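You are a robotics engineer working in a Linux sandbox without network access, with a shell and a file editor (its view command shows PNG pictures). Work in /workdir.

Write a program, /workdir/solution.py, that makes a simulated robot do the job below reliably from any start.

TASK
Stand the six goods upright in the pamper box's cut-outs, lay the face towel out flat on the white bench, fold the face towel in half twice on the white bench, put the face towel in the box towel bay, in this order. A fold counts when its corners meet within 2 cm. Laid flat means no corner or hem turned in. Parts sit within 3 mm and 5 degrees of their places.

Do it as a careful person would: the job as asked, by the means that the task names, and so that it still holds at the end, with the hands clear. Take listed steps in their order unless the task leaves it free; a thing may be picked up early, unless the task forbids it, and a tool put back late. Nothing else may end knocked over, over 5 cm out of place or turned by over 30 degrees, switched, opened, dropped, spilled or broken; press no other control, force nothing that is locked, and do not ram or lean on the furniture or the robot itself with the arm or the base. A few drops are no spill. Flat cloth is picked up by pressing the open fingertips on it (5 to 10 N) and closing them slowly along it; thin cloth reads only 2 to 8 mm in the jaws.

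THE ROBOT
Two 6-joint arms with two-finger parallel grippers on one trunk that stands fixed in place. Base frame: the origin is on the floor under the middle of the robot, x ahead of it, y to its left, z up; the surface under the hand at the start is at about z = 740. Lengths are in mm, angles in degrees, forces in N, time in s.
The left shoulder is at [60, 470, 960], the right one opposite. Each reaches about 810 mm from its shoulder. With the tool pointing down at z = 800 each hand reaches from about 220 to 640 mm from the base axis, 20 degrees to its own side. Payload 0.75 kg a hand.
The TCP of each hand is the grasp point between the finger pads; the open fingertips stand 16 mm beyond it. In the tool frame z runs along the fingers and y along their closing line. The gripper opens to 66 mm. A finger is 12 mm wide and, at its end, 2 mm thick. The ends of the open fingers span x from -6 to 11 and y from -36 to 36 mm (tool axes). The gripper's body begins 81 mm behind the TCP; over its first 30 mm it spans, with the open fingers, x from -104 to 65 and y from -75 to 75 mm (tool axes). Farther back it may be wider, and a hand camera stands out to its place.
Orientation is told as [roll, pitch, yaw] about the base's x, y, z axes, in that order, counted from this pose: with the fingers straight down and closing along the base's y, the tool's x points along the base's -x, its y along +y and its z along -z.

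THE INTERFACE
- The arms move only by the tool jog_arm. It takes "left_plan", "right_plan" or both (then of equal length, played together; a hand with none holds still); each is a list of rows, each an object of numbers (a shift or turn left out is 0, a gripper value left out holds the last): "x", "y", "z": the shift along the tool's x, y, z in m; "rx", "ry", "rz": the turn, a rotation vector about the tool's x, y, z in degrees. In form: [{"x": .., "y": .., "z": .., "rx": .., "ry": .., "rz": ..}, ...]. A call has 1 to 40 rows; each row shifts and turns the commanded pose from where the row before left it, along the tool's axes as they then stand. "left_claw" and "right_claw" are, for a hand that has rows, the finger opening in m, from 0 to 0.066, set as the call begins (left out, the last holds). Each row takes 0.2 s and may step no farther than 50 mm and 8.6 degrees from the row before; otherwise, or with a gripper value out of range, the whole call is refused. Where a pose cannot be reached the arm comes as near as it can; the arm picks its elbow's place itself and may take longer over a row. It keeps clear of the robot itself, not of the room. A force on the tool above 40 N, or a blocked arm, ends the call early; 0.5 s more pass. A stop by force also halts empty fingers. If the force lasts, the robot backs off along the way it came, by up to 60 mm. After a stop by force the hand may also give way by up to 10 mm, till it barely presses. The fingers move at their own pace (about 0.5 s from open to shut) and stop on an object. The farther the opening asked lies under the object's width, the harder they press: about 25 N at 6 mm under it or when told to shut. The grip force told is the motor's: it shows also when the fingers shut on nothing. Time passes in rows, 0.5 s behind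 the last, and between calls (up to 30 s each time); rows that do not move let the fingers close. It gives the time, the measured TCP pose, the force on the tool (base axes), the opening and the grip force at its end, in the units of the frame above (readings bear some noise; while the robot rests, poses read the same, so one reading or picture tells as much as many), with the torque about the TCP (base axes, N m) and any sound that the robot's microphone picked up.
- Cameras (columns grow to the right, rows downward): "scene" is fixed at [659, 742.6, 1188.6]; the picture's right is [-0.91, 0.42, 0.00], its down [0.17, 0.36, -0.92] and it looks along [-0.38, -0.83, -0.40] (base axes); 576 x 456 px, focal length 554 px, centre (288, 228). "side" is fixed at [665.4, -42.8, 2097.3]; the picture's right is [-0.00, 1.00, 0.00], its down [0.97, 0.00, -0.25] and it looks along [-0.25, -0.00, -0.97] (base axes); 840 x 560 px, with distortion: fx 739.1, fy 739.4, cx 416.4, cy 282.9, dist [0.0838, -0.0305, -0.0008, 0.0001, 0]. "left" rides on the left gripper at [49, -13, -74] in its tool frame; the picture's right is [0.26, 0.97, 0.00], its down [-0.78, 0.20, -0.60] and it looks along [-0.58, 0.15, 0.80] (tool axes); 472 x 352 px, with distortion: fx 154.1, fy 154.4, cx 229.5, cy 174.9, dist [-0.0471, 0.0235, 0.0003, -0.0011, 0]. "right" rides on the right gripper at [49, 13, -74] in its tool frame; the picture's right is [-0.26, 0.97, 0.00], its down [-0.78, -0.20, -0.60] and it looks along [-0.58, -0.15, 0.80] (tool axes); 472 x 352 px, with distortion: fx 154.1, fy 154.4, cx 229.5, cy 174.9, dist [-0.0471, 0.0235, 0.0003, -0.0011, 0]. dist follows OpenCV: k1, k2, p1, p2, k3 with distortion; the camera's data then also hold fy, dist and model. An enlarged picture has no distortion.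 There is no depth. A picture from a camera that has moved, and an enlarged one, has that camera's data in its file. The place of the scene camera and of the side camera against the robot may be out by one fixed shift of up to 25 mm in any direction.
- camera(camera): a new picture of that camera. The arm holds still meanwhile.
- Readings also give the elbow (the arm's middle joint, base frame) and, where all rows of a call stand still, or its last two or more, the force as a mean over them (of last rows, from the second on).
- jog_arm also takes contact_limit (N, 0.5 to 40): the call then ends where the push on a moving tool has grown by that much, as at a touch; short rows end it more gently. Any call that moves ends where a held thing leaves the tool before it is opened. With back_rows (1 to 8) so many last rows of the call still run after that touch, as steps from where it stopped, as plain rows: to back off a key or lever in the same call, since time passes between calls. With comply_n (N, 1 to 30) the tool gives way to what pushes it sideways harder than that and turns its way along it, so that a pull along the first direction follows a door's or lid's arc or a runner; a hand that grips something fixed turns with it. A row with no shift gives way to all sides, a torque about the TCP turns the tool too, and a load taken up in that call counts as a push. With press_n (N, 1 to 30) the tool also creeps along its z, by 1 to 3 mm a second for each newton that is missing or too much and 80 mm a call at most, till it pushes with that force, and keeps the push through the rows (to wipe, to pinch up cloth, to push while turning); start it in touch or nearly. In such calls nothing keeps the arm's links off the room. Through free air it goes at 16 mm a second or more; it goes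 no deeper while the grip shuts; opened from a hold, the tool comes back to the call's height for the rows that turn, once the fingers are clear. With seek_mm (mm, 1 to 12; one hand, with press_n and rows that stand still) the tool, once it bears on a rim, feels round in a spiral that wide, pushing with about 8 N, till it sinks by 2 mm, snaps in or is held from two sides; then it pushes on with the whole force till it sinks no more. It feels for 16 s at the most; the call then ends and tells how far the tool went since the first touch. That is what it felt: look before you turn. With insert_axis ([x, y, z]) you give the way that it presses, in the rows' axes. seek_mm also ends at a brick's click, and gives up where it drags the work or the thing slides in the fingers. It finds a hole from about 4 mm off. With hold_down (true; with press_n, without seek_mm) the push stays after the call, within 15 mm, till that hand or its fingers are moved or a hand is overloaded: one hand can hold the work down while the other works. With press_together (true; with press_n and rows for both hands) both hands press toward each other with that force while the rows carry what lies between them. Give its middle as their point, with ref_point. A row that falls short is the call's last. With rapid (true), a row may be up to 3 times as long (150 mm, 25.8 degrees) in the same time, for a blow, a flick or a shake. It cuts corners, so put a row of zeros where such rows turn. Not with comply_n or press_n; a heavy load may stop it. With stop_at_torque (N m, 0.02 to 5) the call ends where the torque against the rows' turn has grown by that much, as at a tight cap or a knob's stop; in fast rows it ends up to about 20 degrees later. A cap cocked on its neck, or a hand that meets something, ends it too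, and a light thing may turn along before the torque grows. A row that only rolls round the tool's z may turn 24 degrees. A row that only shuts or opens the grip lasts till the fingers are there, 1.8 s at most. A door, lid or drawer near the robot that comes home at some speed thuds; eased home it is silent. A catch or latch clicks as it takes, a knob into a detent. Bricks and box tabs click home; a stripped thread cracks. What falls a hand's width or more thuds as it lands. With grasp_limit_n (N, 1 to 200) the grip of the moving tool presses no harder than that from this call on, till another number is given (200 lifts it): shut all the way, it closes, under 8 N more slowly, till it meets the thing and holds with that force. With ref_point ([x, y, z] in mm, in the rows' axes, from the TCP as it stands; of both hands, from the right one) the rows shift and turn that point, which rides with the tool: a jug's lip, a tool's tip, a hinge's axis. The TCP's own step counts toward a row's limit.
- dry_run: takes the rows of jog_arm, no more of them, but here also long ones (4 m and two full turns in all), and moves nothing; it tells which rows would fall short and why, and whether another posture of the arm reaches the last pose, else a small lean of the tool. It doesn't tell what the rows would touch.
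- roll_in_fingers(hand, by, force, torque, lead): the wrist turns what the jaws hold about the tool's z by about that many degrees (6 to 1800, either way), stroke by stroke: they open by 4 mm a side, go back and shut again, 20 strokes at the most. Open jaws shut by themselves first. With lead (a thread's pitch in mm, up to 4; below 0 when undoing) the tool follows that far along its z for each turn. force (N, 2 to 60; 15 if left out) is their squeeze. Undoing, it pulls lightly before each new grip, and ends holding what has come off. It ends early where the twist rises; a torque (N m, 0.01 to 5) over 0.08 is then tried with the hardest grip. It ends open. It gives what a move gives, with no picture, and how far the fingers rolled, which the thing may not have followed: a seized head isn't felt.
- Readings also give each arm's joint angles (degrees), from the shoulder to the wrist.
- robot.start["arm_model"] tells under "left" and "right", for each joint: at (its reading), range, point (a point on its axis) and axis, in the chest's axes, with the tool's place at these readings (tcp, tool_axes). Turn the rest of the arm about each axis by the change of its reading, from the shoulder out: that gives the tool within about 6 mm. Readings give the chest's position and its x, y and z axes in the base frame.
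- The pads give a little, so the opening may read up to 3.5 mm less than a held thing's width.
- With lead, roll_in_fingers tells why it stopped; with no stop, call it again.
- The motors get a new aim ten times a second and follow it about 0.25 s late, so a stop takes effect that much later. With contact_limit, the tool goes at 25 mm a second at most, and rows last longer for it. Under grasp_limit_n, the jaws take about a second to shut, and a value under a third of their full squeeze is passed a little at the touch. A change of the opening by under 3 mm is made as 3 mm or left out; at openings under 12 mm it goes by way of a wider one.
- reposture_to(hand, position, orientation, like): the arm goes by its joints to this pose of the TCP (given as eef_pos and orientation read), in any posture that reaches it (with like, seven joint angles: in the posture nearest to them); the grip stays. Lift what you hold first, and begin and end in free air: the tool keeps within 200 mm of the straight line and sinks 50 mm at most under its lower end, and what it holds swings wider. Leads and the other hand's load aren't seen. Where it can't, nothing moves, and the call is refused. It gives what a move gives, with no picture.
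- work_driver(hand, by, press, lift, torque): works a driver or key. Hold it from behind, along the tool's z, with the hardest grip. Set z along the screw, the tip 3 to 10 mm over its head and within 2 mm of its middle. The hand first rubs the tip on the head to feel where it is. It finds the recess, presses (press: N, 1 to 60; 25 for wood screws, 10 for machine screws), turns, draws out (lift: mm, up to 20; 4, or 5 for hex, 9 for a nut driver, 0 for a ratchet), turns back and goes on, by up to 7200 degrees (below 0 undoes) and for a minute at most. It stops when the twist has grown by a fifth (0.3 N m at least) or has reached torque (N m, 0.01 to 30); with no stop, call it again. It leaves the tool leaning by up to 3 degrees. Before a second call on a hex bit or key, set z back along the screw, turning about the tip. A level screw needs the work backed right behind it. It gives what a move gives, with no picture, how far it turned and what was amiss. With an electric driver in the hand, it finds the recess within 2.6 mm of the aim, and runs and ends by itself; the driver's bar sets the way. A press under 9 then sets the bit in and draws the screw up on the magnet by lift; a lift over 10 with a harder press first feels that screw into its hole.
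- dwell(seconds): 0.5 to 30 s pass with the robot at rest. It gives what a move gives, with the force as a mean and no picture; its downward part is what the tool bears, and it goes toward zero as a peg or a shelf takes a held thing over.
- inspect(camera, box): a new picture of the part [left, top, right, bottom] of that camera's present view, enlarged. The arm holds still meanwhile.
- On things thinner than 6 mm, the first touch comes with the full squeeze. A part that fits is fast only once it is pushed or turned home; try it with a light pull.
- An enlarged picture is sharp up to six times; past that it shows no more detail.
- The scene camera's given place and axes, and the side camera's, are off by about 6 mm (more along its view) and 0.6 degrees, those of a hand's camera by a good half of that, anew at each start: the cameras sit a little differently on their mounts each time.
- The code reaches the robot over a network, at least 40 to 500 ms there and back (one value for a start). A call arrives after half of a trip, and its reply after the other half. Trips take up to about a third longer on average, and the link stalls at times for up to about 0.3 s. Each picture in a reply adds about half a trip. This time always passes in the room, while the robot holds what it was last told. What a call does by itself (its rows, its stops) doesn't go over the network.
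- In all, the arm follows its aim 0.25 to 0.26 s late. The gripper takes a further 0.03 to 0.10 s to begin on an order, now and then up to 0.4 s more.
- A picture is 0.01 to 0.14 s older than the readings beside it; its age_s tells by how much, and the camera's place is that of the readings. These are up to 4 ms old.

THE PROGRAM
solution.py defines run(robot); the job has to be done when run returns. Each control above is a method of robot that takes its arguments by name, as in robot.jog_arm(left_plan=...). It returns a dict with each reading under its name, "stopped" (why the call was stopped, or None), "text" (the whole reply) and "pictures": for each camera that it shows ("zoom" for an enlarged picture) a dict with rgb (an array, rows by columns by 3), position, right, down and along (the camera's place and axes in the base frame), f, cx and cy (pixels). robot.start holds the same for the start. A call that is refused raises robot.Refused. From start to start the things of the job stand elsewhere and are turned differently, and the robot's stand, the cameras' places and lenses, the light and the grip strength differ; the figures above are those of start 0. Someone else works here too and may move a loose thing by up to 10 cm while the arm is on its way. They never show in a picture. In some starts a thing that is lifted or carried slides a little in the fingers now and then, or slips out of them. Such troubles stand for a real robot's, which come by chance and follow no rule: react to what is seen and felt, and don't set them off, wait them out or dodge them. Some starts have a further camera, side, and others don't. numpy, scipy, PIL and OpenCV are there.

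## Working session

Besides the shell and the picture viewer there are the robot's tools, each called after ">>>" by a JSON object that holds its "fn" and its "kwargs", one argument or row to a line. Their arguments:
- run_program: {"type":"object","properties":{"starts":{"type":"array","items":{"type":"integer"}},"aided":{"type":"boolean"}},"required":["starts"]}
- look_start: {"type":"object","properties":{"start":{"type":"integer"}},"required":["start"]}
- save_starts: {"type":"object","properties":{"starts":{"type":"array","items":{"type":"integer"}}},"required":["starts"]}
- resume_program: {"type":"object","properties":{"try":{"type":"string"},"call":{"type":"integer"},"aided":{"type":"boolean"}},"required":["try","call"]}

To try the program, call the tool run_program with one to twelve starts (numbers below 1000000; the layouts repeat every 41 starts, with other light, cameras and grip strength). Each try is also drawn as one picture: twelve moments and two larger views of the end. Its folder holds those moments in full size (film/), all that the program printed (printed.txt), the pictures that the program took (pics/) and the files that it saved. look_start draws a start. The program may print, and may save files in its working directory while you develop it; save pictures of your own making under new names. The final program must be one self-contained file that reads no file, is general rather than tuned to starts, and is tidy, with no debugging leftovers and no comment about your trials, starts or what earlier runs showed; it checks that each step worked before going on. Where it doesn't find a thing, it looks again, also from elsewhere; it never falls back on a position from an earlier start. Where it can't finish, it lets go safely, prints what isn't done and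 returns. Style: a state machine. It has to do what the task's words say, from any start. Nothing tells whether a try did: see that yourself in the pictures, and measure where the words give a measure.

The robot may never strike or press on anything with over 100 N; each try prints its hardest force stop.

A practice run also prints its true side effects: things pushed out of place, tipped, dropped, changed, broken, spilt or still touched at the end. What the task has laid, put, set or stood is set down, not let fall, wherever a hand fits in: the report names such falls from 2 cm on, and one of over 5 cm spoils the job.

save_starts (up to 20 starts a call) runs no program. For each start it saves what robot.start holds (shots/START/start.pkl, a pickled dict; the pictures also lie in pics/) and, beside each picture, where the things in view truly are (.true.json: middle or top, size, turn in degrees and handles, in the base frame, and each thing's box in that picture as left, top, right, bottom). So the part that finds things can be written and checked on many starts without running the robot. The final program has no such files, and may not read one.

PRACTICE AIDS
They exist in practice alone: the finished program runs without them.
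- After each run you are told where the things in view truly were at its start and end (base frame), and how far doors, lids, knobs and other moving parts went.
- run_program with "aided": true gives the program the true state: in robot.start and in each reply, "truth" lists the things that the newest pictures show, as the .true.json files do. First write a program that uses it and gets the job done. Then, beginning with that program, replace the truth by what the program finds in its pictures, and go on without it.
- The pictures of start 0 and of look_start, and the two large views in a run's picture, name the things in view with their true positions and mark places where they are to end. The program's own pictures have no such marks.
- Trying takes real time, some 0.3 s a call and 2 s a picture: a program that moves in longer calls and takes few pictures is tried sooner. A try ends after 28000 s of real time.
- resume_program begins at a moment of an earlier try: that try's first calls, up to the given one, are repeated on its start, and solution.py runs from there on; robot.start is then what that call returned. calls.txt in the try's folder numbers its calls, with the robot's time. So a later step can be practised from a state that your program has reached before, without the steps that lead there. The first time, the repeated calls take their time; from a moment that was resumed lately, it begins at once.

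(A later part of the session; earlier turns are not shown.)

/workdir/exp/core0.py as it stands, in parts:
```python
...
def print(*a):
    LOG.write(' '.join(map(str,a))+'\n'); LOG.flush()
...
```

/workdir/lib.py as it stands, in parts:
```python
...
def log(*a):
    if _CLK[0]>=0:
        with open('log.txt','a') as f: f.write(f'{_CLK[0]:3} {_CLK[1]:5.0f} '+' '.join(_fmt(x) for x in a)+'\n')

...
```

>>> {"fn": "run_program", "kwargs": {
  "starts": [62,63,64,65,66,67,68,69,70,71,72,73],
  "aided": true
}}

```text
start 62: the program ran to its end; ended at 1735 s after 733 calls; force stops 0; side effects: none; picture: runs/094_start62/film.png
truly, at the start (base frame, mm): pamper box middle [500.0, -5.0, 760.0], turned 100.0 degrees; lip balm middle [345.0, -205.0, 773.0], turned -42.0 degrees; guest soap middle [281.0, -222.0, 764.0], turned -27.0 degrees; salts tube middle [432.0, -273.0, 784.0], turned 164.0 degrees; butter tin middle [384.0, -390.0, 761.0], turned 107.0 degrees; bath oil bottle middle [589.0, -288.0, 781.0], turned 126.0 degrees; beeswax candle middle [492.0, -223.0, 764.0], turned -99.0 degrees; face towel middle [422.0, 358.0, 761.0], its own corners [[489.0, 374.0, 766.0], [431.0, 312.0, 742.0], [503.0, 314.0, 743.0], [337.0, 467.0, 743.0]], 25% lying open; white bench top [540.0, 110.0, 740.0], turned -90.0 degrees; box towel bay top [564.0, 7.0, 744.0], turned 100.0 degrees
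truly, at the end (base frame, mm): pamper box middle [500.0, -8.0, 760.0], turned 101.0 degrees; lip balm middle [449.0, -85.0, 787.0], turned -23.0 degrees; guest soap middle [436.0, -24.0, 778.0], turned 101.0 degrees; salts tube middle [423.0, 42.0, 798.0], turned 139.0 degrees; butter tin middle [388.0, -93.0, 775.0], turned 157.0 degrees; bath oil bottle middle [375.0, -33.0, 795.0], turned -169.0 degrees; beeswax candle middle [364.0, 27.0, 778.0], turned -79.0 degrees; face towel middle [564.0, 1.0, 758.0], its own corners [[643.0, -49.0, 747.0], [641.0, -54.0, 774.0], [651.0, -51.0, 764.0], [654.0, -41.0, 758.0]], 26% lying open; white bench top [540.0, 110.0, 740.0], turned -90.0 degrees; box towel bay top [564.0, 4.0, 744.0], turned 101.0 degrees

start 63: the program ran to its end; ended at 1971 s after 884 calls; force stops 1, the hardest at 40 N; side effects: none; picture: runs/094_start63/film.png
truly, at the start (base frame, mm): pamper box middle [513.0, -24.0, 760.0], turned 81.0 degrees; lip balm middle [486.0, -305.0, 773.0], turned 112.0 degrees; guest soap middle [422.0, -282.0, 764.0], turned 127.0 degrees; salts tube middle [282.0, -372.0, 784.0], turned 158.0 degrees; butter tin middle [316.0, -275.0, 761.0], turned -80.0 degrees; bath oil bottle middle [527.0, -399.0, 781.0], turned 43.0 degrees; beeswax candle middle [629.0, -246.0, 764.0], turned -116.0 degrees; face towel middle [461.0, 272.0, 761.0], its own corners [[529.0, 289.0, 766.0], [486.0, 216.0, 743.0], [545.0, 251.0, 743.0], [360.0, 374.0, 743.0]], 26% lying open; white bench top [590.0, 60.0, 740.0], turned -90.0 degrees; box towel bay top [577.0, -35.0, 744.0], turned 81.0 degrees
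truly, at the end (base frame, mm): pamper box middle [514.0, -28.0, 760.0], turned 82.0 degrees; lip balm middle [440.0, -85.0, 787.0], turned 153.0 degrees; guest soap middle [448.0, -21.0, 778.0], turned -98.0 degrees; salts tube middle [457.0, 44.0, 798.0], turned -82.0 degrees; butter tin middle [379.0, -72.0, 775.0], turned -78.0 degrees; bath oil bottle middle [387.0, -11.0, 795.0], turned 83.0 degrees; beeswax candle middle [396.0, 49.0, 778.0], turned -98.0 degrees; face towel middle [575.0, -38.0, 756.0], its own corners [[647.0, -107.0, 762.0], [650.0, -110.0, 757.0], [634.0, -115.0, 749.0], [635.0, -109.0, 771.0]], 27% lying open; white bench top [590.0, 60.0, 740.0], turned -90.0 degrees; box towel bay top [578.0, -37.0, 744.0], turned 82.0 degrees

start 64: the program ran to its end; ended at 1627 s after 762 calls; force stops 0; side effects: none; picture: runs/094_start64/film.png
truly, at the start (base frame, mm): pamper box middle [473.0, -26.0, 760.0], turned -67.0 degrees; lip balm middle [411.0, -228.0, 773.0], turned -31.0 degrees; guest soap middle [436.0, -328.0, 764.0], turned 8.0 degrees; salts tube middle [344.0, -353.0, 784.0], turned -29.0 degrees; butter tin middle [330.0, -277.0, 761.0], turned -105.0 degrees; bath oil bottle middle [242.0, -229.0, 781.0], turned 170.0 degrees; beeswax candle middle [501.0, -243.0, 764.0], turned -37.0 degrees; face towel middle [341.0, 306.0, 763.0], its own corners [[418.0, 336.0, 743.0], [354.0, 266.0, 742.0], [417.0, 276.0, 743.0], [253.0, 406.0, 743.0]], 23% lying open; white bench top [490.0, 60.0, 740.0], turned -90.0 degrees; box towel bay top [414.0, -51.0, 744.0], turned -67.0 degrees
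truly, at the end (base frame, mm): pamper box middle [476.0, -32.0, 760.0], turned -68.0 degrees; lip balm middle [512.0, 54.0, 787.0], turned -62.0 degrees; guest soap middle [536.0, -6.0, 778.0], turned 112.0 degrees; salts tube middle [561.0, -67.0, 798.0], turned -21.0 degrees; butter tin middle [571.0, 72.0, 775.0], turned 29.0 degrees; bath oil bottle middle [595.0, 16.0, 795.0], turned -158.0 degrees; beeswax candle middle [618.0, -40.0, 778.0], turned -67.0 degrees; face towel middle [407.0, -54.0, 757.0], its own corners [[382.0, -156.0, 765.0], [386.0, -150.0, 758.0], [378.0, -142.0, 749.0], [376.0, -145.0, 772.0]], 27% lying open; white bench top [490.0, 60.0, 740.0], turned -90.0 degrees; box towel bay top [416.0, -57.0, 744.0], turned -68.0 degrees

start 65: the program ran to its end; ended at 2021 s after 930 calls; force stops 1, the hardest at 40 N; side effects: none; picture: runs/094_start65/film.png
truly, at the start (base frame, mm): pamper box middle [402.0, 0.0, 760.0], turned -93.0 degrees; lip balm middle [689.0, -335.0, 773.0], turned 136.0 degrees; guest soap middle [333.0, -383.0, 764.0], turned 141.0 degrees; salts tube middle [531.0, -277.0, 784.0], turned -136.0 degrees; butter tin middle [426.0, -271.0, 761.0], turned 11.0 degrees; bath oil bottle middle [247.0, -323.0, 781.0], turned 121.0 degrees; beeswax candle middle [585.0, -216.0, 764.0], turned -175.0 degrees; face towel middle [453.0, 229.0, 763.0], its own corners [[526.0, 258.0, 760.0], [472.0, 184.0, 743.0], [526.0, 206.0, 743.0], [354.0, 321.0, 743.0]], 23% lying open; white bench top [540.0, 60.0, 740.0], turned -90.0 degrees; box towel bay top [337.0, 4.0, 744.0], turned -93.0 degrees
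truly, at the end (base frame, mm): pamper box middle [408.0, -4.0, 760.0], turned -96.0 degrees; lip balm middle [481.0, 54.0, 787.0], turned -173.0 degrees; guest soap middle [474.0, -8.0, 778.0], turned -96.0 degrees; salts tube middle [466.0, -76.0, 798.0], turned -100.0 degrees; butter tin middle [542.0, 43.0, 775.0], turned -34.0 degrees; bath oil bottle middle [534.0, -19.0, 795.0], turned 173.0 degrees; beeswax candle middle [529.0, -78.0, 778.0], turned -156.0 degrees; face towel middle [343.0, 11.0, 756.0], its own corners [[271.0, -54.0, 747.0], [273.0, -62.0, 752.0], [273.0, -66.0, 757.0], [267.0, -49.0, 770.0]], 27% lying open; white bench top [540.0, 60.0, 740.0], turned -90.0 degrees; box towel bay top [344.0, 3.0, 744.0], turned -96.0 degrees

start 66: the program ran to its end; ended at 1963 s after 878 calls; force stops 0; side effects: none; picture: runs/094_start66/film.png
truly, at the start (base frame, mm): pamper box middle [427.0, 49.0, 760.0], turned 99.0 degrees; lip balm middle [526.0, -249.0, 773.0], turned 165.0 degrees; guest soap middle [287.0, -262.0, 764.0], turned -14.0 degrees; salts tube middle [243.0, -110.0, 784.0], turned 160.0 degrees; butter tin middle [335.0, -187.0, 761.0], turned 145.0 degrees; bath oil bottle middle [533.0, -153.0, 781.0], turned 42.0 degrees; beeswax candle middle [614.0, -152.0, 764.0], turned 46.0 degrees; face towel middle [361.0, 322.0, 761.0], its own corners [[429.0, 340.0, 766.0], [386.0, 266.0, 743.0], [445.0, 301.0, 743.0], [260.0, 424.0, 743.0]], 26% lying open; white bench top [490.0, 110.0, 740.0], turned -90.0 degrees; box towel bay top [491.0, 59.0, 744.0], turned 99.0 degrees
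truly, at the end (base frame, mm): pamper box middle [427.0, 43.0, 760.0], turned 100.0 degrees; lip balm middle [374.0, -34.0, 787.0], turned -162.0 degrees; guest soap middle [363.0, 29.0, 778.0], turned 101.0 degrees; salts tube middle [351.0, 96.0, 798.0], turned 103.0 degrees; butter tin middle [313.0, -39.0, 775.0], turned 147.0 degrees; bath oil bottle middle [302.0, 21.0, 795.0], turned 99.0 degrees; beeswax candle middle [291.0, 80.0, 778.0], turned 40.0 degrees; face towel middle [488.0, 51.0, 758.0], its own corners [[568.0, 0.0, 748.0], [562.0, -2.0, 777.0], [577.0, -2.0, 761.0], [579.0, 4.0, 757.0]], 26% lying open; white bench top [490.0, 110.0, 740.0], turned -90.0 degrees; box towel bay top [490.0, 54.0, 744.0], turned 100.0 degrees

start 67: the program ran to its end; ended at 1604 s after 625 calls; force stops 1, the hardest at 40 N; side effects: none; picture: runs/094_start67/film.png
truly, at the start (base frame, mm): pamper box middle [411.0, 0.0, 760.0], turned -81.0 degrees; lip balm middle [642.0, -233.0, 773.0], turned 17.0 degrees; guest soap middle [542.0, -378.0, 764.0], turned 157.0 degrees; salts tube middle [423.0, -254.0, 784.0], turned 145.0 degrees; butter tin middle [252.0, -246.0, 761.0], turned 35.0 degrees; bath oil bottle middle [350.0, -369.0, 781.0], turned 120.0 degrees; beeswax candle middle [550.0, -214.0, 764.0], turned 38.0 degrees; face towel middle [454.0, 321.0, 762.0], its own corners [[517.0, 354.0, 772.0], [469.0, 279.0, 742.0], [534.0, 307.0, 743.0], [349.0, 416.0, 743.0]], 25% lying open; white bench top [540.0, 110.0, 740.0], turned -90.0 degrees; box towel bay top [347.0, -10.0, 744.0], turned -81.0 degrees
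truly, at the end (base frame, mm): pamper box middle [420.0, -8.0, 760.0], turned -83.0 degrees; lip balm middle [477.0, 66.0, 787.0], turned 62.0 degrees; guest soap middle [485.0, 2.0, 778.0], turned -83.0 degrees; salts tube middle [493.0, -65.0, 798.0], turned 145.0 degrees; butter tin middle [539.0, 68.0, 775.0], turned 125.0 degrees; bath oil bottle middle [546.0, 7.0, 795.0], turned -173.0 degrees; beeswax candle middle [554.0, -53.0, 778.0], turned 38.0 degrees; face towel middle [348.0, -10.0, 756.0], its own corners [[303.0, -102.0, 756.0], [308.0, -104.0, 764.0], [303.0, -94.0, 769.0], [296.0, -91.0, 747.0]], 27% lying open; white bench top [540.0, 110.0, 740.0], turned -90.0 degrees; box towel bay top [356.0, -16.0, 744.0], turned -83.0 degrees

start 68: the program ran to its end; ended at 1575 s after 710 calls; force stops 0; side effects: none; picture: runs/094_start68/film.png
truly, at the start (base frame, mm): pamper box middle [481.0, -34.0, 760.0], turned -89.0 degrees; lip balm middle [694.0, -122.0, 773.0], turned 3.0 degrees; guest soap middle [597.0, -300.0, 764.0], turned 95.0 degrees; salts tube middle [553.0, -365.0, 784.0], turned 84.0 degrees; butter tin middle [465.0, -270.0, 761.0], turned -81.0 degrees; bath oil bottle middle [259.0, -315.0, 781.0], turned -10.0 degrees; beeswax candle middle [307.0, -439.0, 764.0], turned -125.0 degrees; face towel middle [448.0, 156.0, 763.0], its own corners [[519.0, 172.0, 770.0], [453.0, 107.0, 743.0], [519.0, 112.0, 743.0], [373.0, 270.0, 743.0]], 25% lying open; white bench top [540.0, 10.0, 740.0], turned -90.0 degrees; box towel bay top [416.0, -35.0, 744.0], turned -89.0 degrees
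truly, at the end (base frame, mm): pamper box middle [486.0, -40.0, 760.0], turned -91.0 degrees; lip balm middle [552.0, 26.0, 787.0], turned 64.0 degrees; guest soap middle [551.0, -38.0, 778.0], turned 89.0 degrees; salts tube middle [550.0, -105.0, 798.0], turned 91.0 degrees; butter tin middle [614.0, 20.0, 775.0], turned -104.0 degrees; bath oil bottle middle [612.0, -43.0, 795.0], turned 90.0 degrees; beeswax candle middle [612.0, -103.0, 778.0], turned -91.0 degrees; face towel middle [421.0, -36.0, 757.0], its own corners [[353.0, -118.0, 755.0], [352.0, -110.0, 772.0], [357.0, -101.0, 747.0], [366.0, -116.0, 752.0]], 28% lying open; white bench top [540.0, 10.0, 740.0], turned -90.0 degrees; box towel bay top [421.0, -39.0, 744.0], turned -91.0 degrees

start 69: the program ran to its end; ended at 1921 s after 863 calls; force stops 0; side effects: none; picture: runs/094_start69/film.png
truly, at the start (base frame, mm): pamper box middle [392.0, -74.0, 760.0], turned -77.0 degrees; lip balm middle [445.0, -370.0, 773.0], turned -155.0 degrees; guest soap middle [252.0, -316.0, 764.0], turned -145.0 degrees; salts tube middle [354.0, -327.0, 784.0], turned -14.0 degrees; butter tin middle [701.0, -198.0, 761.0], turned 175.0 degrees; bath oil bottle middle [719.0, -327.0, 781.0], turned -22.0 degrees; beeswax candle middle [320.0, -402.0, 764.0], turned -104.0 degrees; face towel middle [442.0, 227.0, 761.0], its own corners [[507.0, 256.0, 756.0], [459.0, 193.0, 742.0], [511.0, 198.0, 743.0], [321.0, 310.0, 743.0]], 24% lying open; white bench top [540.0, 10.0, 740.0], turned -90.0 degrees; box towel bay top [328.0, -88.0, 744.0], turned -77.0 degrees
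truly, at the end (base frame, mm): pamper box middle [386.0, -80.0, 760.0], turned -79.0 degrees; lip balm middle [436.0, -3.0, 787.0], turned -108.0 degrees; guest soap middle [449.0, -65.0, 778.0], turned -79.0 degrees; salts tube middle [462.0, -131.0, 798.0], turned -11.0 degrees; butter tin middle [498.0, 5.0, 775.0], turned -137.0 degrees; bath oil bottle middle [511.0, -57.0, 795.0], turned 100.0 degrees; beeswax candle middle [522.0, -116.0, 778.0], turned -78.0 degrees; face towel middle [323.0, -83.0, 756.0], its own corners [[269.0, -166.0, 770.0], [271.0, -162.0, 747.0], [275.0, -174.0, 752.0], [276.0, -173.0, 760.0]], 26% lying open; white bench top [540.0, 10.0, 740.0], turned -90.0 degrees; box towel bay top [322.0, -92.0, 744.0], turned -79.0 degrees

start 70: the program ran to its end; ended at 1760 s after 730 calls; force stops 1, the hardest at 40 N; side effects: none; picture: runs/094_start70/film.png
truly, at the start (base frame, mm): pamper box middle [509.0, 79.0, 760.0], turned -87.0 degrees; lip balm middle [564.0, -248.0, 773.0], turned -118.0 degrees; guest soap middle [343.0, -285.0, 764.0], turned 83.0 degrees; salts tube middle [517.0, -253.0, 784.0], turned -6.0 degrees; butter tin middle [399.0, -145.0, 761.0], turned 128.0 degrees; bath oil bottle middle [289.0, -134.0, 781.0], turned -149.0 degrees; beeswax candle middle [530.0, -189.0, 764.0], turned 90.0 degrees; face towel middle [447.0, 375.0, 762.0], its own corners [[524.0, 411.0, 753.0], [471.0, 334.0, 743.0], [528.0, 343.0, 743.0], [335.0, 455.0, 743.0]], 25% lying open; white bench top [540.0, 110.0, 740.0], turned -90.0 degrees; box towel bay top [445.0, 76.0, 744.0], turned -87.0 degrees
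truly, at the end (base frame, mm): pamper box middle [508.0, 59.0, 760.0], turned -89.0 degrees; lip balm middle [572.0, 126.0, 787.0], turned -72.0 degrees; guest soap middle [573.0, 62.0, 778.0], turned 91.0 degrees; salts tube middle [574.0, -5.0, 798.0], turned 17.0 degrees; butter tin middle [634.0, 122.0, 775.0], turned 81.0 degrees; bath oil bottle middle [634.0, 60.0, 795.0], turned 91.0 degrees; beeswax candle middle [636.0, 0.0, 778.0], turned 151.0 degrees; face towel middle [444.0, 58.0, 756.0], its own corners [[376.0, -15.0, 753.0], [377.0, -9.0, 747.0], [374.0, -6.0, 767.0], [372.0, -21.0, 759.0]], 27% lying open; white bench top [540.0, 110.0, 740.0], turned -90.0 degrees; box towel bay top [443.0, 58.0, 744.0], turned -89.0 degrees

start 71: the program ran to its end; ended at 2227 s after 960 calls; force stops 0; side effects: none; picture: runs/094_start71/film.png
truly, at the start (base frame, mm): pamper box middle [431.0, -36.0, 760.0], turned -76.0 degrees; lip balm middle [579.0, -225.0, 773.0], turned -24.0 degrees; guest soap middle [405.0, -421.0, 764.0], turned -131.0 degrees; salts tube middle [234.0, -245.0, 784.0], turned -106.0 degrees; butter tin middle [253.0, -416.0, 761.0], turned 167.0 degrees; bath oil bottle middle [449.0, -277.0, 781.0], turned 141.0 degrees; beeswax candle middle [487.0, -368.0, 764.0], turned -77.0 degrees; face towel middle [452.0, 207.0, 761.0], its own corners [[522.0, 201.0, 766.0], [452.0, 169.0, 742.0], [483.0, 131.0, 746.0], [405.0, 337.0, 743.0]], 22% lying open; white bench top [540.0, 60.0, 740.0], turned -90.0 degrees; box towel bay top [368.0, -52.0, 744.0], turned -76.0 degrees
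truly, at the end (base frame, mm): pamper box middle [440.0, -43.0, 760.0], turned -78.0 degrees; lip balm middle [489.0, 36.0, 787.0], turned 12.0 degrees; guest soap middle [503.0, -28.0, 778.0], turned -77.0 degrees; salts tube middle [517.0, -93.0, 798.0], turned -131.0 degrees; butter tin middle [551.0, 43.0, 775.0], turned 113.0 degrees; bath oil bottle middle [564.0, -18.0, 795.0], turned 103.0 degrees; beeswax candle middle [578.0, -75.0, 778.0], turned -78.0 degrees; face towel middle [377.0, -35.0, 760.0], its own corners [[327.0, -140.0, 747.0], [315.0, -141.0, 753.0], [313.0, -124.0, 762.0], [307.0, 58.0, 744.0]], 33% lying open; white bench top [540.0, 60.0, 740.0], turned -90.0 degrees; box towel bay top [376.0, -57.0, 744.0], turned -78.0 degrees

start 72: the program ran to its end; ended at 1668 s after 737 calls; force stops 0; side effects: none; picture: runs/094_start72/film.png
truly, at the start (base frame, mm): pamper box middle [538.0, -41.0, 760.0], turned -106.0 degrees; lip balm middle [308.0, -258.0, 773.0], turned -156.0 degrees; guest soap middle [523.0, -392.0, 764.0], turned -104.0 degrees; salts tube middle [416.0, -255.0, 784.0], turned 6.0 degrees; butter tin middle [301.0, -185.0, 761.0], turned -124.0 degrees; bath oil bottle middle [317.0, -375.0, 781.0], turned -172.0 degrees; beeswax candle middle [538.0, -306.0, 764.0], turned -126.0 degrees; face towel middle [440.0, 285.0, 763.0], its own corners [[509.0, 301.0, 762.0], [453.0, 240.0, 743.0], [517.0, 257.0, 743.0], [357.0, 390.0, 743.0]], 23% lying open; white bench top [590.0, 60.0, 740.0], turned -90.0 degrees; box towel bay top [475.0, -23.0, 744.0], turned -106.0 degrees
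truly, at the end (base frame, mm): pamper box middle [548.0, -51.0, 760.0], turned -110.0 degrees; lip balm middle [631.0, -10.0, 787.0], turned 116.0 degrees; guest soap middle [610.0, -70.0, 778.0], turned -110.0 degrees; salts tube middle [587.0, -133.0, 798.0], turned 16.0 degrees; butter tin middle [688.0, -36.0, 775.0], turned 148.0 degrees; bath oil bottle middle [667.0, -94.0, 795.0], turned 161.0 degrees; beeswax candle middle [647.0, -150.0, 778.0], turned -110.0 degrees; face towel middle [495.0, -34.0, 758.0], its own corners [[443.0, 65.0, 753.0], [446.0, 61.0, 748.0], [485.0, 33.0, 747.0], [455.0, 65.0, 766.0]], 27% lying open; white bench top [590.0, 60.0, 740.0], turned -90.0 degrees; box towel bay top [487.0, -29.0, 744.0], turned -110.0 degrees

start 73: the program ran to its end; ended at 2002 s after 875 calls; force stops 0; side effects: none; picture: runs/094_start73/film.png
truly, at the start (base frame, mm): pamper box middle [395.0, 22.0, 760.0], turned -91.0 degrees; lip balm middle [449.0, -179.0, 773.0], turned -155.0 degrees; guest soap middle [390.0, -162.0, 764.0], turned -81.0 degrees; salts tube middle [609.0, -391.0, 784.0], turned 42.0 degrees; butter tin middle [224.0, -266.0, 761.0], turned 28.0 degrees; bath oil bottle middle [538.0, -342.0, 781.0], turned -120.0 degrees; beeswax candle middle [400.0, -348.0, 764.0], turned 132.0 degrees; face towel middle [435.0, 234.0, 762.0], its own corners [[497.0, 267.0, 759.0], [459.0, 196.0, 742.0], [509.0, 210.0, 743.0], [327.0, 331.0, 745.0]], 23% lying open; white bench top [540.0, 60.0, 740.0], turned -90.0 degrees; box towel bay top [330.0, 23.0, 744.0], turned -91.0 degrees
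truly, at the end (base frame, mm): pamper box middle [400.0, 17.0, 760.0], turned -94.0 degrees; lip balm middle [469.0, 79.0, 787.0], turned -122.0 degrees; guest soap middle [465.0, 15.0, 778.0], turned -94.0 degrees; salts tube middle [461.0, -52.0, 798.0], turned 60.0 degrees; butter tin middle [531.0, 69.0, 775.0], turned -75.0 degrees; bath oil bottle middle [527.0, 8.0, 795.0], turned -94.0 degrees; beeswax candle middle [524.0, -52.0, 778.0], turned 146.0 degrees; face towel middle [335.0, 29.0, 756.0], its own corners [[261.0, -37.0, 747.0], [267.0, -45.0, 750.0], [270.0, -49.0, 760.0], [264.0, -35.0, 770.0]], 26% lying open; white bench top [540.0, 60.0, 740.0], turned -90.0 degrees; box towel bay top [335.0, 21.0, 744.0], turned -94.0 degrees
```

```bash
cd /workdir && cat > lay.py <<'E'
import sys,glob,re,numpy as np,collections
R=collections.defaultdict(list)
for d in sorted(glob.glob(f'runs/{sys.argv[1]}*')):
    out=[]
    for l in open(d+'/log.txt'):
        w=l.split()
        if w[2]=='LAY':
            m=re.findall(r'\[([^\[\]]*)\]',l);dist=list(map(float,m[0].split()));R[int(w[3])].append((float(w[5]),min(dist),int(w[4])));out.append(f'{w[3]}:{w[5]}/{min(dist):.0f}');way=w[4];h=m[1]
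    if out: print(d[5:],way,h,' '.join(sorted(out)))
for k in sorted(R):
    v=np.array(R[k]);print(k,len(v),'bad',(v[:,1]<255).sum(),'way+',((v[:,1]<255)&(v[:,2]>0)).sum(),(v[:,2]>0).sum(),'mean open',v[:,0].mean().round(3))
E
python3 - 094 < lay.py; python3 - 094 < f2.py | cut -c1-170
```

```text
094_start62 -1 787.0 804.0 0:0.90/268 0:0.91/264 1:0.90/261 1:0.90/266 2:0.90/264 2:0.91/265 3:0.90/260 3:0.91/265 4:0.90/262 4:0.90/265 5:0.89/260 5:0.91/268 6:0.91/264 6:0.91/267 7:0.89/260 7:0.90/267 8:0.89/262 8:0.90/268
094_start63 1 780.0 800.0 0:0.89/263 0:0.90/264 1:0.90/263 1:0.90/264 2:0.89/262 2:0.90/263 3:0.90/253 3:0.90/258 4:0.85/243 4:0.88/250 5:0.88/261 5:0.90/263 6:0.89/260 6:0.89/261 7:0.89/262 7:0.91/264 8:0.90/262 8:0.90/263
094_start64 1 786.0 803.0 0:0.88/266 0:0.89/269 1:0.89/267 1:0.89/269 2:0.88/266 2:0.89/270 3:0.88/266 3:0.89/268 4:0.88/265 4:0.89/266 5:0.89/267 5:0.89/267 6:0.88/264 6:0.89/267 7:0.89/266 7:0.89/269 8:0.89/267 8:0.89/267
094_start65 1 797.0 800.0 0:0.90/271 0:0.90/276 1:0.89/274 1:0.91/272 2:0.90/274 2:0.91/271 3:0.89/270 3:0.90/271 4:0.88/265 4:0.88/268 5:0.89/270 5:0.90/272 6:0.89/270 6:0.89/272 7:0.90/276 7:0.91/276 8:0.90/272 8:0.90/276
094_start66 1 780.0 801.0 0:0.88/266 0:0.88/267 1:0.87/264 1:0.88/269 2:0.87/266 2:0.88/264 3:0.88/263 3:0.88/266 4:0.88/263 4:0.89/260 5:0.87/265 5:0.88/263 6:0.88/261 6:0.89/263 7:0.87/264 7:0.88/265 8:0.87/264 8:0.88/266
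094_start67 1 783.0 800.0 0:0.88/276 0:0.89/272 1:0.88/276 1:0.88/276 2:0.88/274 2:0.88/276 3:0.88/270 3:0.88/272 4:0.87/269 4:0.90/269 5:0.88/271 5:0.88/274 6:0.88/270 6:0.88/272 7:0.88/274 7:0.89/272 8:0.88/274 8:0.88/276
094_start68 1 785.0 782.0 0:0.89/285 0:0.89/288 1:0.89/285 1:0.89/286 2:0.89/285 2:0.89/287 3:0.89/285 3:0.90/283 4:0.87/238 4:0.89/285 5:0.88/286 5:0.90/284 6:0.89/285 6:0.90/284 7:0.89/285 7:0.89/286 8:0.89/286 8:0.89/287
094_start69 1 780.0 805.0 0:0.89/274 0:0.90/274 1:0.89/273 1:0.90/277 2:0.89/274 2:0.90/274 3:0.90/272 3:0.90/272 4:0.90/267 4:0.90/273 5:0.89/273 5:0.89/275 6:0.90/271 6:0.90/273 7:0.89/275 7:0.89/275 8:0.89/273 8:0.89/275
094_start70 -1 785.0 809.0 0:0.90/263 0:0.90/266 1:0.90/263 1:0.90/266 2:0.90/266 2:0.90/266 3:0.90/265 3:0.91/265 4:0.90/264 4:0.90/267 5:0.90/264 5:0.91/269 6:0.90/266 6:0.90/267 7:0.90/263 7:0.91/268 8:0.89/266 8:0.90/267
094_start71 1 779.0 805.0 0:0.90/260 0:0.90/264 1:0.89/263 1:0.90/262 2:0.89/259 2:0.90/265 3:0.90/260 3:0.90/261 4:0.89/260 4:0.90/260 5:0.89/259 5:0.91/263 6:0.89/258 6:0.90/261 7:0.90/261 7:0.90/262 8:0.89/257 8:0.90/264
094_start72 -1 782.0 797.0 0:0.87/268 0:0.88/270 1:0.87/267 1:0.88/270 2:0.88/269 2:0.88/270 3:0.88/270 3:0.89/272 4:0.88/270 4:0.88/271 5:0.88/269 5:0.89/270 6:0.88/269 6:0.88/270 7:0.88/268 7:0.88/271 8:0.87/269 8:0.87/271
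094_start73 1 788.0 803.0 0:0.89/263 0:0.89/276 1:0.91/269 1:0.91/274 2:0.90/267 2:0.91/274 3:0.88/264 3:0.90/270 4:0.90/270 4:0.90/275 5:0.88/266 5:0.89/273 6:0.89/276 6:0.90/270 7:0.89/263 7:0.91/274 8:0.89/265 8:0.90/275
0 24 bad 0 way+ 0 18 mean open 0.892
1 24 bad 0 way+ 0 18 mean open 0.893
2 24 bad 0 way+ 0 18 mean open 0.893
3 24 bad 1 way+ 1 18 mean open 0.893
4 24 bad 3 way+ 3 18 mean open 0.888
5 24 bad 0 way+ 0 18 mean open 0.89
6 24 bad 0 way+ 0 18 mean open 0.892
7 24 bad 0 way+ 0 18 mean open 0.893
8 24 bad 0 way+ 0 18 mean open 0.89
094 62 1 [-5.56 16.16] [-7.75 9.21] near [10.  7.] far [9. 9.] -> 2nd [9. 9.] 3rd [10.  5.] top [-6.  5.] 16.0 lean 16 ('6.6', '5.6]')
094 62 0 [-0.27 14.0] [-9.15 7.83] near [13.  2.] far [ 7. 10.] -> 2nd [9. 8.] 3rd [6. 1.] top [-8. 12.] 17.5 lean 0 ('6.3', '7.9]')
094 63 0 [-0.31 13.0] [-7.22 8.83] near [11.  2.] far [8. 8.] -> 2nd [8. 7.] 3rd [16. 11.] top [ 1. 12.] 19.1 lean 0 ('4.0', '33.3]')
094 63 1 [-1.48 16.97] [-12.19 6.66] near [14.  4.] far [ 7. 12.] -> 2nd [ 8. 11.] 3rd [10. 10.] top [-2. 11.] 14.1 lean 16 ('4.2', '32.7]')
094 64 0 [2.42 14.11] [-2.21 4.91] near [12. -1.] far [4. 3.] -> 2nd [6. 1.] 3rd [10. -7.] top [-11.   6.] 25.5 lean 8 ('5.3', '18.1]')
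094 64 0 [-1.76 13.93] [-8.31 5.56] near [13.  2.] far [ 4. 10.] -> 2nd [10.  4.] 3rd [16. -3.] top [1. 5.] 17.1 lean 0 ('5.1', '18.9]')
094 65 1 [-11.93 15.87] [-9.77 3.69] near [13. 14.] far [ 4. 10.] -> 2nd [ 5. 10.] 3rd [8. 4.] top [-9. 10.] 19.0 lean 16 ('6.8', '4.4]')
094 65 1 [-9.78 10.21] [-9.93 3.21] near [ 7. 10.] far [3. 9.] -> 2nd [ 3. 10.] 3rd [ 7. 11.] top [-11.  10.] 18.0 lean 24 ('7.8', '6.7]')
094 66 1 [-4.33 9.86] [-1.03 0.97] near [6. 5.] far [0. 2.] -> 2nd [0. 1.] 3rd [ 8. -6.] top [-13.  -1.] 22.1 lean 0 ('5.1', '7.8]')
094 66 0 [-5.19 14.94] [-9.09 6.88] near [12.  7.] far [ 5. 10.] -> 2nd [9. 5.] 3rd [9. 1.] top [-5. 15.] 20.5 lean 16 ('7.3', '8.4]')
094 67 0 [-5.33 15.25] [-5.69 7.26] near [12.  8.] far [7. 7.] -> 2nd [7. 6.] 3rd [10. 11.] top [-1. 17.] 17.0 lean 16 ('5.6', '5.0]')
094 68 1 [-4.11 18.98] [-10.06 9.94] near [15.  6.] far [11. 10.] -> 2nd [11.  9.] 3rd [5. 2.] top [3. 3.] 14.2 lean 16 ('5.0', '7.9]')
094 68 1 [-2.65 17.06] [-18.89 5.39] near [15.  2.] far [ 4. 19.] -> 2nd [10. 12.] 3rd [11. -3.] top [-4.  4.] 16.6 lean 16 ('6.3', '11.2]')
094 69 1 [-13.78 13.24] [-8.16 2.54] near [12. 13.] far [2. 9.] -> 2nd [3. 9.] 3rd [7. 5.] top [-11.   4.] 17.5 lean 8 ('5.9', '4.6]')
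094 69 0 [-11.34 16.78] [-6.14 6.88] near [14. 13.] far [7. 6.] -> 2nd [8. 6.] 3rd [7. 7.] top [-3.  6.] 11.0 lean 16 ('6.3', '3.4]')
094 70 0 [-4.82 12.72] [1.81 3.12] near [10.  7.] far [ 3. -1.] -> 2nd [ 3. -2.] 3rd [ 8. -4.] top [-8.  3.] 17.7 lean 8 ('5.2', '5.8]')
094 71 0 [0.57 11.03] [-8.23 5.68] near [11. -2.] far [4. 8.] -> 2nd [9. 4.] 3rd [13.  4.] top [-1. 13.] 16.6 lean 0 ('6.2', '7.8]')
094 71 1 [-4.64 9.19] [-6.84 4.27] near [8. 6.] far [5. 7.] -> 2nd [5. 7.] 3rd [ 8. -1.] top [-7.  8.] 17.5 lean 16 ('3.9', '32.7]')
094 72 0 [-4.1 13.72] [-10.44 5.19] near [11.  6.] far [ 4. 10.] -> 2nd [10.  4.] 3rd [16. -1.] top [2. 3.] 16.0 lean 16 ('5.8', '5.8]')
094 73 1 [-7.44 15.8] [-6.14 4.83] near [15. 10.] far [5. 7.] -> 2nd [5. 7.] 3rd [13.  1.] top [-3.  7.] 17.5 lean 8 ('4.2', '31.7]')
094 73 1 [-6.0 5.0] [-8.0 5.0] near [3. 7.] far [4. 7.] -> 2nd [4. 7.] 3rd [ 8. 11.] top [-8. 12.] 16.0 lean 16 ('7.4', '9.3]')
mean [11.4  6.1  5.3  8.1  6.8  6.3  9.9  2.7 -4.9  8.  17.5]
sd [3.  4.3 2.4 3.9 2.9 3.5 3.1 5.7 4.6 4.6 2.9]
3rd-top x [-0.2 -0.1 -1.1 -0.1 14.8] res 2.5
3rd-top y [-0.5  0.6  0.7  0.2 -5.3] res 3.5
top x [ 0.4 -0.2  0.9  0.2 -4.9] res 3.3
top y [-0.4 -0.   0.6  0.2  8. ] res 4.3
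spread [ 0.1 -0.3 -0.5 -0.2 17.5] res 2.2
```

```bash
cd /workdir && python3 - 094 < layres.py; for d in runs/094*; do echo "${d:5} $(grep -hE 'lifted|stowed|verdict|before stow|TROUBLE| bay ' $d/log.txt | sed -E 's/ [0-9]:\[[^]]*\]//g; s/\| T \[\[.*\]\] open [0-9.]+ top [0-9.]+//; s/ z \[.*\]//; s/SPREAD //' | awk '{t=$1;$1="";$2="";printf "%s%s |",t,$0}' | sed 's/  */ /g' | cut -c1-700)"; done
```

```text
094 1 15 [0.91, 0.96, 0.96, 0.97, 0.97, 0.97, 0.98, 0.98, 0.98, 0.99, 0.99, 1.0, 1.0, 1.0, 1.0]
094 -1 9 [0.92, 0.96, 0.96, 0.97, 0.97, 0.98, 0.98, 0.98, 1.0]
094_start62 406 before stow 17.1 |414 lifted 7.60 26.20 13.2 |421 stowed 20.0 |429 bay 85.20 |429 verdict return_box 20.0 |693 before stow 18.6 |701 lifted 8.20 26.10 11.4 |708 stowed 19.1 |716 bay 79.50 |716 verdict return_box 19.1 |
094_start63 473 before stow 19.2 |481 lifted 7.60 27.40 18.4 |488 stowed 17.5 |496 bay 85.61 |496 verdict return_box 17.5 |580 TROUBLE the fingers have no hold of the towel |846 before stow 13.3 |854 lifted 7.90 25.70 13.0 |861 stowed 16.5 |869 bay 81.37 |869 verdict return_box 16.5 |
094_start64 492 before stow 24.7 |500 lifted 6.20 22.10 11.4 |500 TROUBLE the fingers do not hold all four layers |722 before stow 17.2 |730 lifted 8.50 21.40 12.5 |737 stowed 14.9 |745 bay 85.65 |745 verdict return_box 14.9 |
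094_start65 521 before stow 19.1 |529 lifted 7.60 11.00 121.5 |529 TROUBLE the fingers do not hold all four layers |628 TROUBLE stopped in row 2 (right hand): the held thing left the tool; the commanded pose is now the measured one |629 TROUBLE stopped in row 1 (right hand): the held thing left the tool; the commanded pose is now the measured one |890 before stow 19.2 |898 lifted 7.80 25.00 12.0 |905 stowed 17.9 |913 bay 85.18 |913 verdict return_box 17.9 |
094_start66 523 before stow 23.0 |531 lifted 7.80 24.70 10.2 |538 stowed 21.6 |546 bay 85.73 |546 verdict return_box 21.6 |840 before stow 19.9 |848 lifted 8.10 28.80 10.4 |855 stowed 18.0 |863 bay 81.06 |863 verdict return_box 18.0 |
094_start67 76 TROUBLE stopped in row 6 (right hand): the held thing left the tool; the commanded pose is now the measured one |96 TROUBLE the butter tin is not where it was |125 TROUBLE stopped in row 8 (right hand): the held thing left the tool; the commanded pose is now the measured one |587 before stow 16.2 |595 lifted 7.80 26.70 11.7 |602 stowed 17.8 |610 bay 93.63 |610 verdict return_box 17.8 |
094_start68 445 before stow 15.1 |453 lifted 6.60 26.10 128.2 |453 TROUBLE the fingers do not hold all four layers |670 before stow 17.2 |678 lifted 7.90 23.70 15.3 |685 stowed 17.3 |693 bay 83.46 |693 verdict return_box 17.3 |
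094_start69 445 TROUBLE a pose is out of reach |509 before stow 18.4 |517 lifted 7.80 16.50 13.0 |524 stowed 15.3 |532 bay 82.66 |532 verdict return_box 15.3 |823 before stow 12.2 |831 lifted 8.10 20.90 10.4 |838 stowed 13.4 |846 bay 83.32 |846 verdict return_box 13.4 |
094_start70 183 TROUBLE the butter tin does not go into its cut-out |690 before stow 18.4 |698 lifted 7.30 25.40 6.4 |705 stowed 14.0 |713 bay 79.73 |713 verdict return_box 14.0 |
094_start71 501 before stow 17.0 |509 lifted 7.80 25.70 13.0 |516 stowed 19.7 |524 bay 83.36 |524 verdict return_box 19.7 |668 TROUBLE the fingers have no hold of the towel |920 before stow 20.0 |928 lifted 8.20 6.70 124.6 |935 stowed ERR(right,left) [-11.0 -2.0] [18.0 -192.0] |943 bay 156.47 |943 verdict unfold ERR(right,left) [158.41 109.98] [7.14 -8.6] |
094_start72 518 TROUBLE an edge of the towel is not straight |699 before stow 15.8 |707 lifted 7.60 28.20 12.4 |714 stowed 52.2 |722 bay 93.57 |722 verdict return_box 52.2 |
094_start73 550 before stow 17.7 |558 lifted 6.50 25.40 131.4 |558 TROUBLE the fingers do not hold all four layers |835 before stow 15.6 |843 lifted 8.40 22.40 11.7 |850 stowed 14.9 |858 bay 87.71 |858 verdict return_box 14.9 |
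```

```bash
cd /workdir && python3 - 094 < chain.py | cut -c1-330
```

```text
094s62 1731 d13 d4 1@230<4.3,5.6>(0.98) FLAT
    U4.6(0.55) 1@457<2.6,3.7>(0.7) A@484<4.7,4.7>(0.98) FLAT
   
094s63 1967 d21 A@210<4.0,4.5>(1.0) d55 Aj@346<3.8,3.9>(0.96) FLAT
    U6.6(0.57) 1h@526<3.0,11.2>(0.51) U0.0 U0.0 !!580[the fingers have no hold of the towel] U4.2(0.67) 1h@627<4.5,3.8>(0.85) d42 Aj@679<4.0,3.8>(0.97) FLAT
   
094s64 1623 d0 1@222<4.6,8.5>(0.68) d0 Aj@284<3.9,3.9>(1.0) FLAT
    !!500[the fingers do not hold all four layers] U3.7(0.41) 1h@543<4.4,6.2>(0.61) d48 Aj@596<4.1,3.9>(1.0) FLAT
   
094s65 2017 d0 1@210<4.0,4.8>(0.61) d29 Aj@271<2.7,4.4>(0.97) FLAT
    !!529[the fingers do not hold all four layers] U8.4(0.55) d0 d6 1h@618<21.1,13.7> !!628[stopped in row 2(right hand): the held thing left] !!629[stopped in row 1(right hand): the held thing left] d8 D@669<6.5,4.2>(0.5) d7 A@740<2.3,4.4>(0.99) FLAT
   
094s66 1959 d8 d13 A@229<4.3,4.6>(0.99) 1j@396<7.0,3.0>(1.0) FLAT
    U4.3(0.41) U4.3(0.43) 1@606<6.5,4.3>(0.83) d0 Aj@663<3.8,4.1>(0.98) FLAT
   
094s67 1598 d26 d8 A@326<4.1,4.6>(0.96) FLAT
   
094s68 1571 d9 A@215<3.9,4.5>(0.96) FLAT
    !!453[the fingers do not hold all four layers] U4.0(0.53) d0 A@519<3.6,4.3>(0.97) FLAT
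   
094s69 1917 d0 1h@212<4.8,7.8>(0.73) d35 Aj@278<5.9,4.4>(0.97) FLAT
    !!445[a pose is out of reach] FLAT
    U7.4(0.45) U4.8(0.47) 1@592<4.4,8.1>(0.83) d0 Aj@647<4.1,4.4>(0.98) FLAT
   
094s70 1755 d25 d17 1h@348<5.2,7.0>(0.57) d0 1h@403<4.2,4.9>(0.76) d54 Aj@458<4.9,4.9>(0.98) FLAT
   
094s71 2222 d0 1@209<3.9,4.7>(0.72) d0 Aj@271<3.9,4.7>(1.0) FLAT
    U3.1(0.54) 1@554<6.2,4.7>(0.76) d0 1j@615<6.6,3.5>(0.7) U0.0 U0.0 !!668[the fingers have no hold of the towel] U6.2(0.38) 1h@715<3.5,6.2>(0.58) Aj@750<3.9,3.9>(0.96) FLAT
   
094s72 1664 d0 d17 1@234<4.0,6.8>(0.64) d28 Aj@293<2.3,4.0>(0.8) 1h@321<2.5,4.0>(0.92) d54 Aj@454<4.9,3.8>(0.97) FLAT
    !!518[an edge of the towel is not straight] FLAT
   
094s73 1998 d0 1h@226<8.2,7.8>(0.68) d30 Aj@283<4.0,3.6>(0.98) FLAT
    !!558[the fingers do not hold all four layers] U1.7 U2.3(0.52) d0 d8 1@659<6.3,9.1>(0.91) Aj@691<4.4,4.0>(0.98) FLAT
   
```

```bash
cd /workdir && cat > bay.py <<'E'
import sys,glob,re,numpy as np
np.set_printoptions(suppress=True,precision=1,linewidth=200)
def lay(l):
    m=re.findall(r'(\d):\[(\S+) (\S+)\]',l);return {int(k):np.array([float(a),float(b)]) for k,a,b in m},[int(k) for k,a,b in m]
rows=[]
for d in sorted(sum([glob.glob(f'runs/{a}*') for a in sys.argv[1:]],[])):
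    for l in open(d+'/log.txt'):
        w=l.split()
        if w[2]=='before' and w[3]=='stow' and 'SPREAD' in l: B,order=lay(l);sb=float(w[5])
        if w[2]=='route': side,lean=w[3],w[5]
        if w[2]=='pinched': jaw=l[l.find('[['):l.find(']]')+2]
        if w[2]=='verdict' and 'SPREAD' in l:
            A,o2=lay(l)
            b=np.array([-(B[k]-B[order[0]]) for k in order[1:]]);a=np.array([A[k]-A[order[0]] for k in order[1:]])
            rows.append(np.r_[b.ravel(),a.ravel(),sb,float(w[5])]);print(d[5:],side,lean[:4],jaw,'bench',*b.astype(int),sb,'bay',*a.astype(int),w[5],o2==order)
R=np.array(rows);R=R[R[:,-1]<30];print(R.mean(0));print(R.std(0))
E
python3 - 094 < bay.py; python3 - 089 092 093 < bay.py | tail -2; ls runs/094_start72/*.jpg; grep -A14 "== stow" runs/094_start72/log.txt | cut -c1-250
```

```text
094_start62 -90 36.0 [[8.3 28.7]] bench [ 2 12] [4 9] [-9 -2] 17.1 bay [ 7 15] [11  7] [ 1 -4] 20.0 True
094_start62 -90 36.0 [[8.7 26.9]] bench [ 2 12] [4 5] [-13   2] 18.6 bay [ 6 13] [8 2] [ 1 -5] 19.1 True
094_start63 -90 36.0 [[7.9 28.4]] bench [ 3 11] [ 5 18] [-7 10] 19.2 bay [8 8] [ 9 15] [0 4] 17.5 True
094_start63 -90 36.0 [[8.4 26.5]] bench [-1 13] [ 0 13] [-10   7] 13.3 bay [ 7 15] [ 3 14] [-3  5] 16.5 True
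094_start64 -90 36.0 [[9.0 21.9]] bench [4 8] [12  8] [-4  2] 17.2 bay [ 6 10] [13  7] [3 0] 14.9 True
094_start65 -90 36.0 [[8.4 26.4]] bench [-4  8] [-2 12] [-15  -3] 19.2 bay [4 8] [ 8 10] [-1 -6] 17.9 True
094_start66 -90 36.0 [[8.4 26.1]] bench [-1  1] [9 2] [-10 -11] 23.0 bay [3 5] [13  4] [  1 -14] 21.6 True
094_start66 -90 36.0 [[8.6 28.9]] bench [ 2 10] [5 7] [-15   6] 19.9 bay [6 9] [8 3] [-5 -5] 18.0 True
094_start67 -90 36.0 [[8.5 28.8]] bench [1 9] [ 0 15] [-13  10] 16.2 bay [ 7 12] [ 6 17] [-1  8] 17.8 True
094_start68 -90 36.0 [[8.5 25.7]] bench [ 0 16] [11  6] [-5 -1] 17.2 bay [ 6 16] [16  7] [10  1] 17.3 True
094_start69 -90 36.0 [[8.5 18.4]] bench [-4  8] [1 7] [-11  -7] 18.4 bay [7 9] [12  7] [ 4 -6] 15.3 True
094_start69 -90 36.0 [[8.9 21.9]] bench [1 9] [0 9] [-8  1] 12.2 bay [9 9] [ 9 10] [5 0] 13.4 True
094_start70 -90 36.0 [[8.0 27.2]] bench [4 1] [9 3] [-8 -4] 18.4 bay [5 3] [12  4] [ 0 -4] 14.0 True
094_start71 -90 36.0 [[8.2 27.1]] bench [3 8] [ 7 11] [-10   9] 17.0 bay [ 8 14] [13 15] [1 9] 19.7 True
094_start72 90 36.0 [[7.9 29.6]] bench [4 9] [12 10] [-1  3] 15.8 bay [41 22] [46 24] [41 13] 52.2 True
094_start73 -90 36.0 [[8.9 24.6]] bench [-1  8] [-3 13] [-15   3] 15.6 bay [ 2 10] [ 3 15] [-3  2] 14.9 True
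[  0.7   8.9   4.1   9.2 -10.2   1.5   6.1  10.4   9.6   9.1   0.9  -1.   17.5  17.2]
[2.5 3.8 4.6 4.3 3.4 6.1 1.8 3.6 3.6 4.8 3.5 5.9 2.5 2.3]
[  2.    6.    6.3   4.4 -11.1  -0.2   8.4   8.5  11.7   6.2   1.2  -1.6  18.6  16.8]
[2.7 2.2 3.2 3.2 3.6 5.4 2.7 2.8 2.  4.8 4.  7.  2.7 2.2]
runs/094_start72/s01_laid.jpg
runs/094_start72/s02_laid.jpg
runs/094_start72/s03_laid.jpg
runs/094_start72/s04_laid.jpg
runs/094_start72/s05_over.jpg
runs/094_start72/s06_fold1.jpg
runs/094_start72/s07_over.jpg
runs/094_start72/s08_fold2.jpg
runs/094_start72/s09_stowed.jpg
694  1576 == stow 
697  1583 box [1.66 -0.55 -0.77 -0.07 0.1 0.23] 0.93 239
699  1591 corner right 1 [343.74 -157.13 740.0] [-0.82 3.7 0.0]
699  1591 before stow SPREAD 15.8 2:[0.0 0.0] 1:[-4.0 -9.0] 0:[-12.0 -10.0] 3:[1.0 -3.0] z [ 5. 12. 18. 25.]
702  1596 down ('right', '[-2.62 -1.01 -2.21]', '[-2.9 -3.6 12.4]')
702  1596 jaws 
703  1597 jaws [34.7] [-6.09 -16.17 4.08] 
704  1598 jaws [15.7] [-0.58 -4.85 4.61] 
705  1600 jaws [7.9] [4.54 3.55 5.44] 
706  1601 jaws [7.9] [4.64 3.64 5.54] 
706  1601 pinched [[7.9 29.6]] | T [[369 -117 770] [368 -113 757] [359 -107 750] [361 -112 776]] open 0.25 top 776.0
707  1605 lifted 7.60 28.20 SPREAD 12.4 2:[0.0 0.0] 1:[10.0 -3.0] 0:[12.0 -3.0] 3:[5.0 4.0] z [238. 244. 258. 262.]
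707  1605 route 90 22.41 36.00 | T [[391 -48 998] [389 -48 984] [379 -45 978] [384 -41 1002]] open 0.14 top 1002.0
709  1617 released  | T [[422 -309 796] [433 -314 783] [462 -319 749] [430 -306 802]] open 0.26 top 802.0
714  1626 stowed | T [[418 -291 753] [422 -295 748] [462 -319 747] [430 -290 766]] open 0.27 top 794.0 SPREAD 52.2 2:[0.0 0.0] 1:[-40.0 24.0] 0:[-44.0 28.0] 3:[-32.0 29.0] z [ 7.  8. 13. 26.]
```

```bash
cd /workdir && python3 -c "
import cv2,glob,numpy as np
fs=[sorted(glob.glob(f'runs/094_start{s}/s*_stowed.jpg'))[k] for s,k in ((72,0),(62,0),(66,0),(67,0),(71,0),(70,0))]
ims=[cv2.resize(cv2.imread(f),(480,380),interpolation=cv2.INTER_AREA) for f in fs]
cv2.imwrite('dbg/a.png',np.vstack([np.hstack(ims[:3]),np.hstack(ims[3:])]))"; for d in runs/089* runs/09[234]*; do grep -h " route 90" -A3 $d/log.txt | grep -E "stowed" | sed -E 's/\| T \[\[.*\]\]//' | cut -c1-150; done
```

```text
469   941 stowed  open 0.27 top 770.0 SPREAD 17.0 3:[0.0 0.0] 0:[-16.0 -1.0] 1:[-17.0 -1.0] 2:[-3.0 -5.0] z [ 7. 10. 24. 27.]
856  1896 stowed  open 0.3 top 791.0 SPREAD 95.0 0:[0.0 0.0] 1:[17.0 2.0] 2:[94.0 -14.0] 3:[11.0 -1.0] z [ 7.  9. 10. 22.]
714  1626 stowed  open 0.27 top 794.0 SPREAD 52.2 2:[0.0 0.0] 1:[-40.0 24.0] 0:[-44.0 28.0] 3:[-32.0 29.0] z [ 7.  8. 13. 26.]
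```

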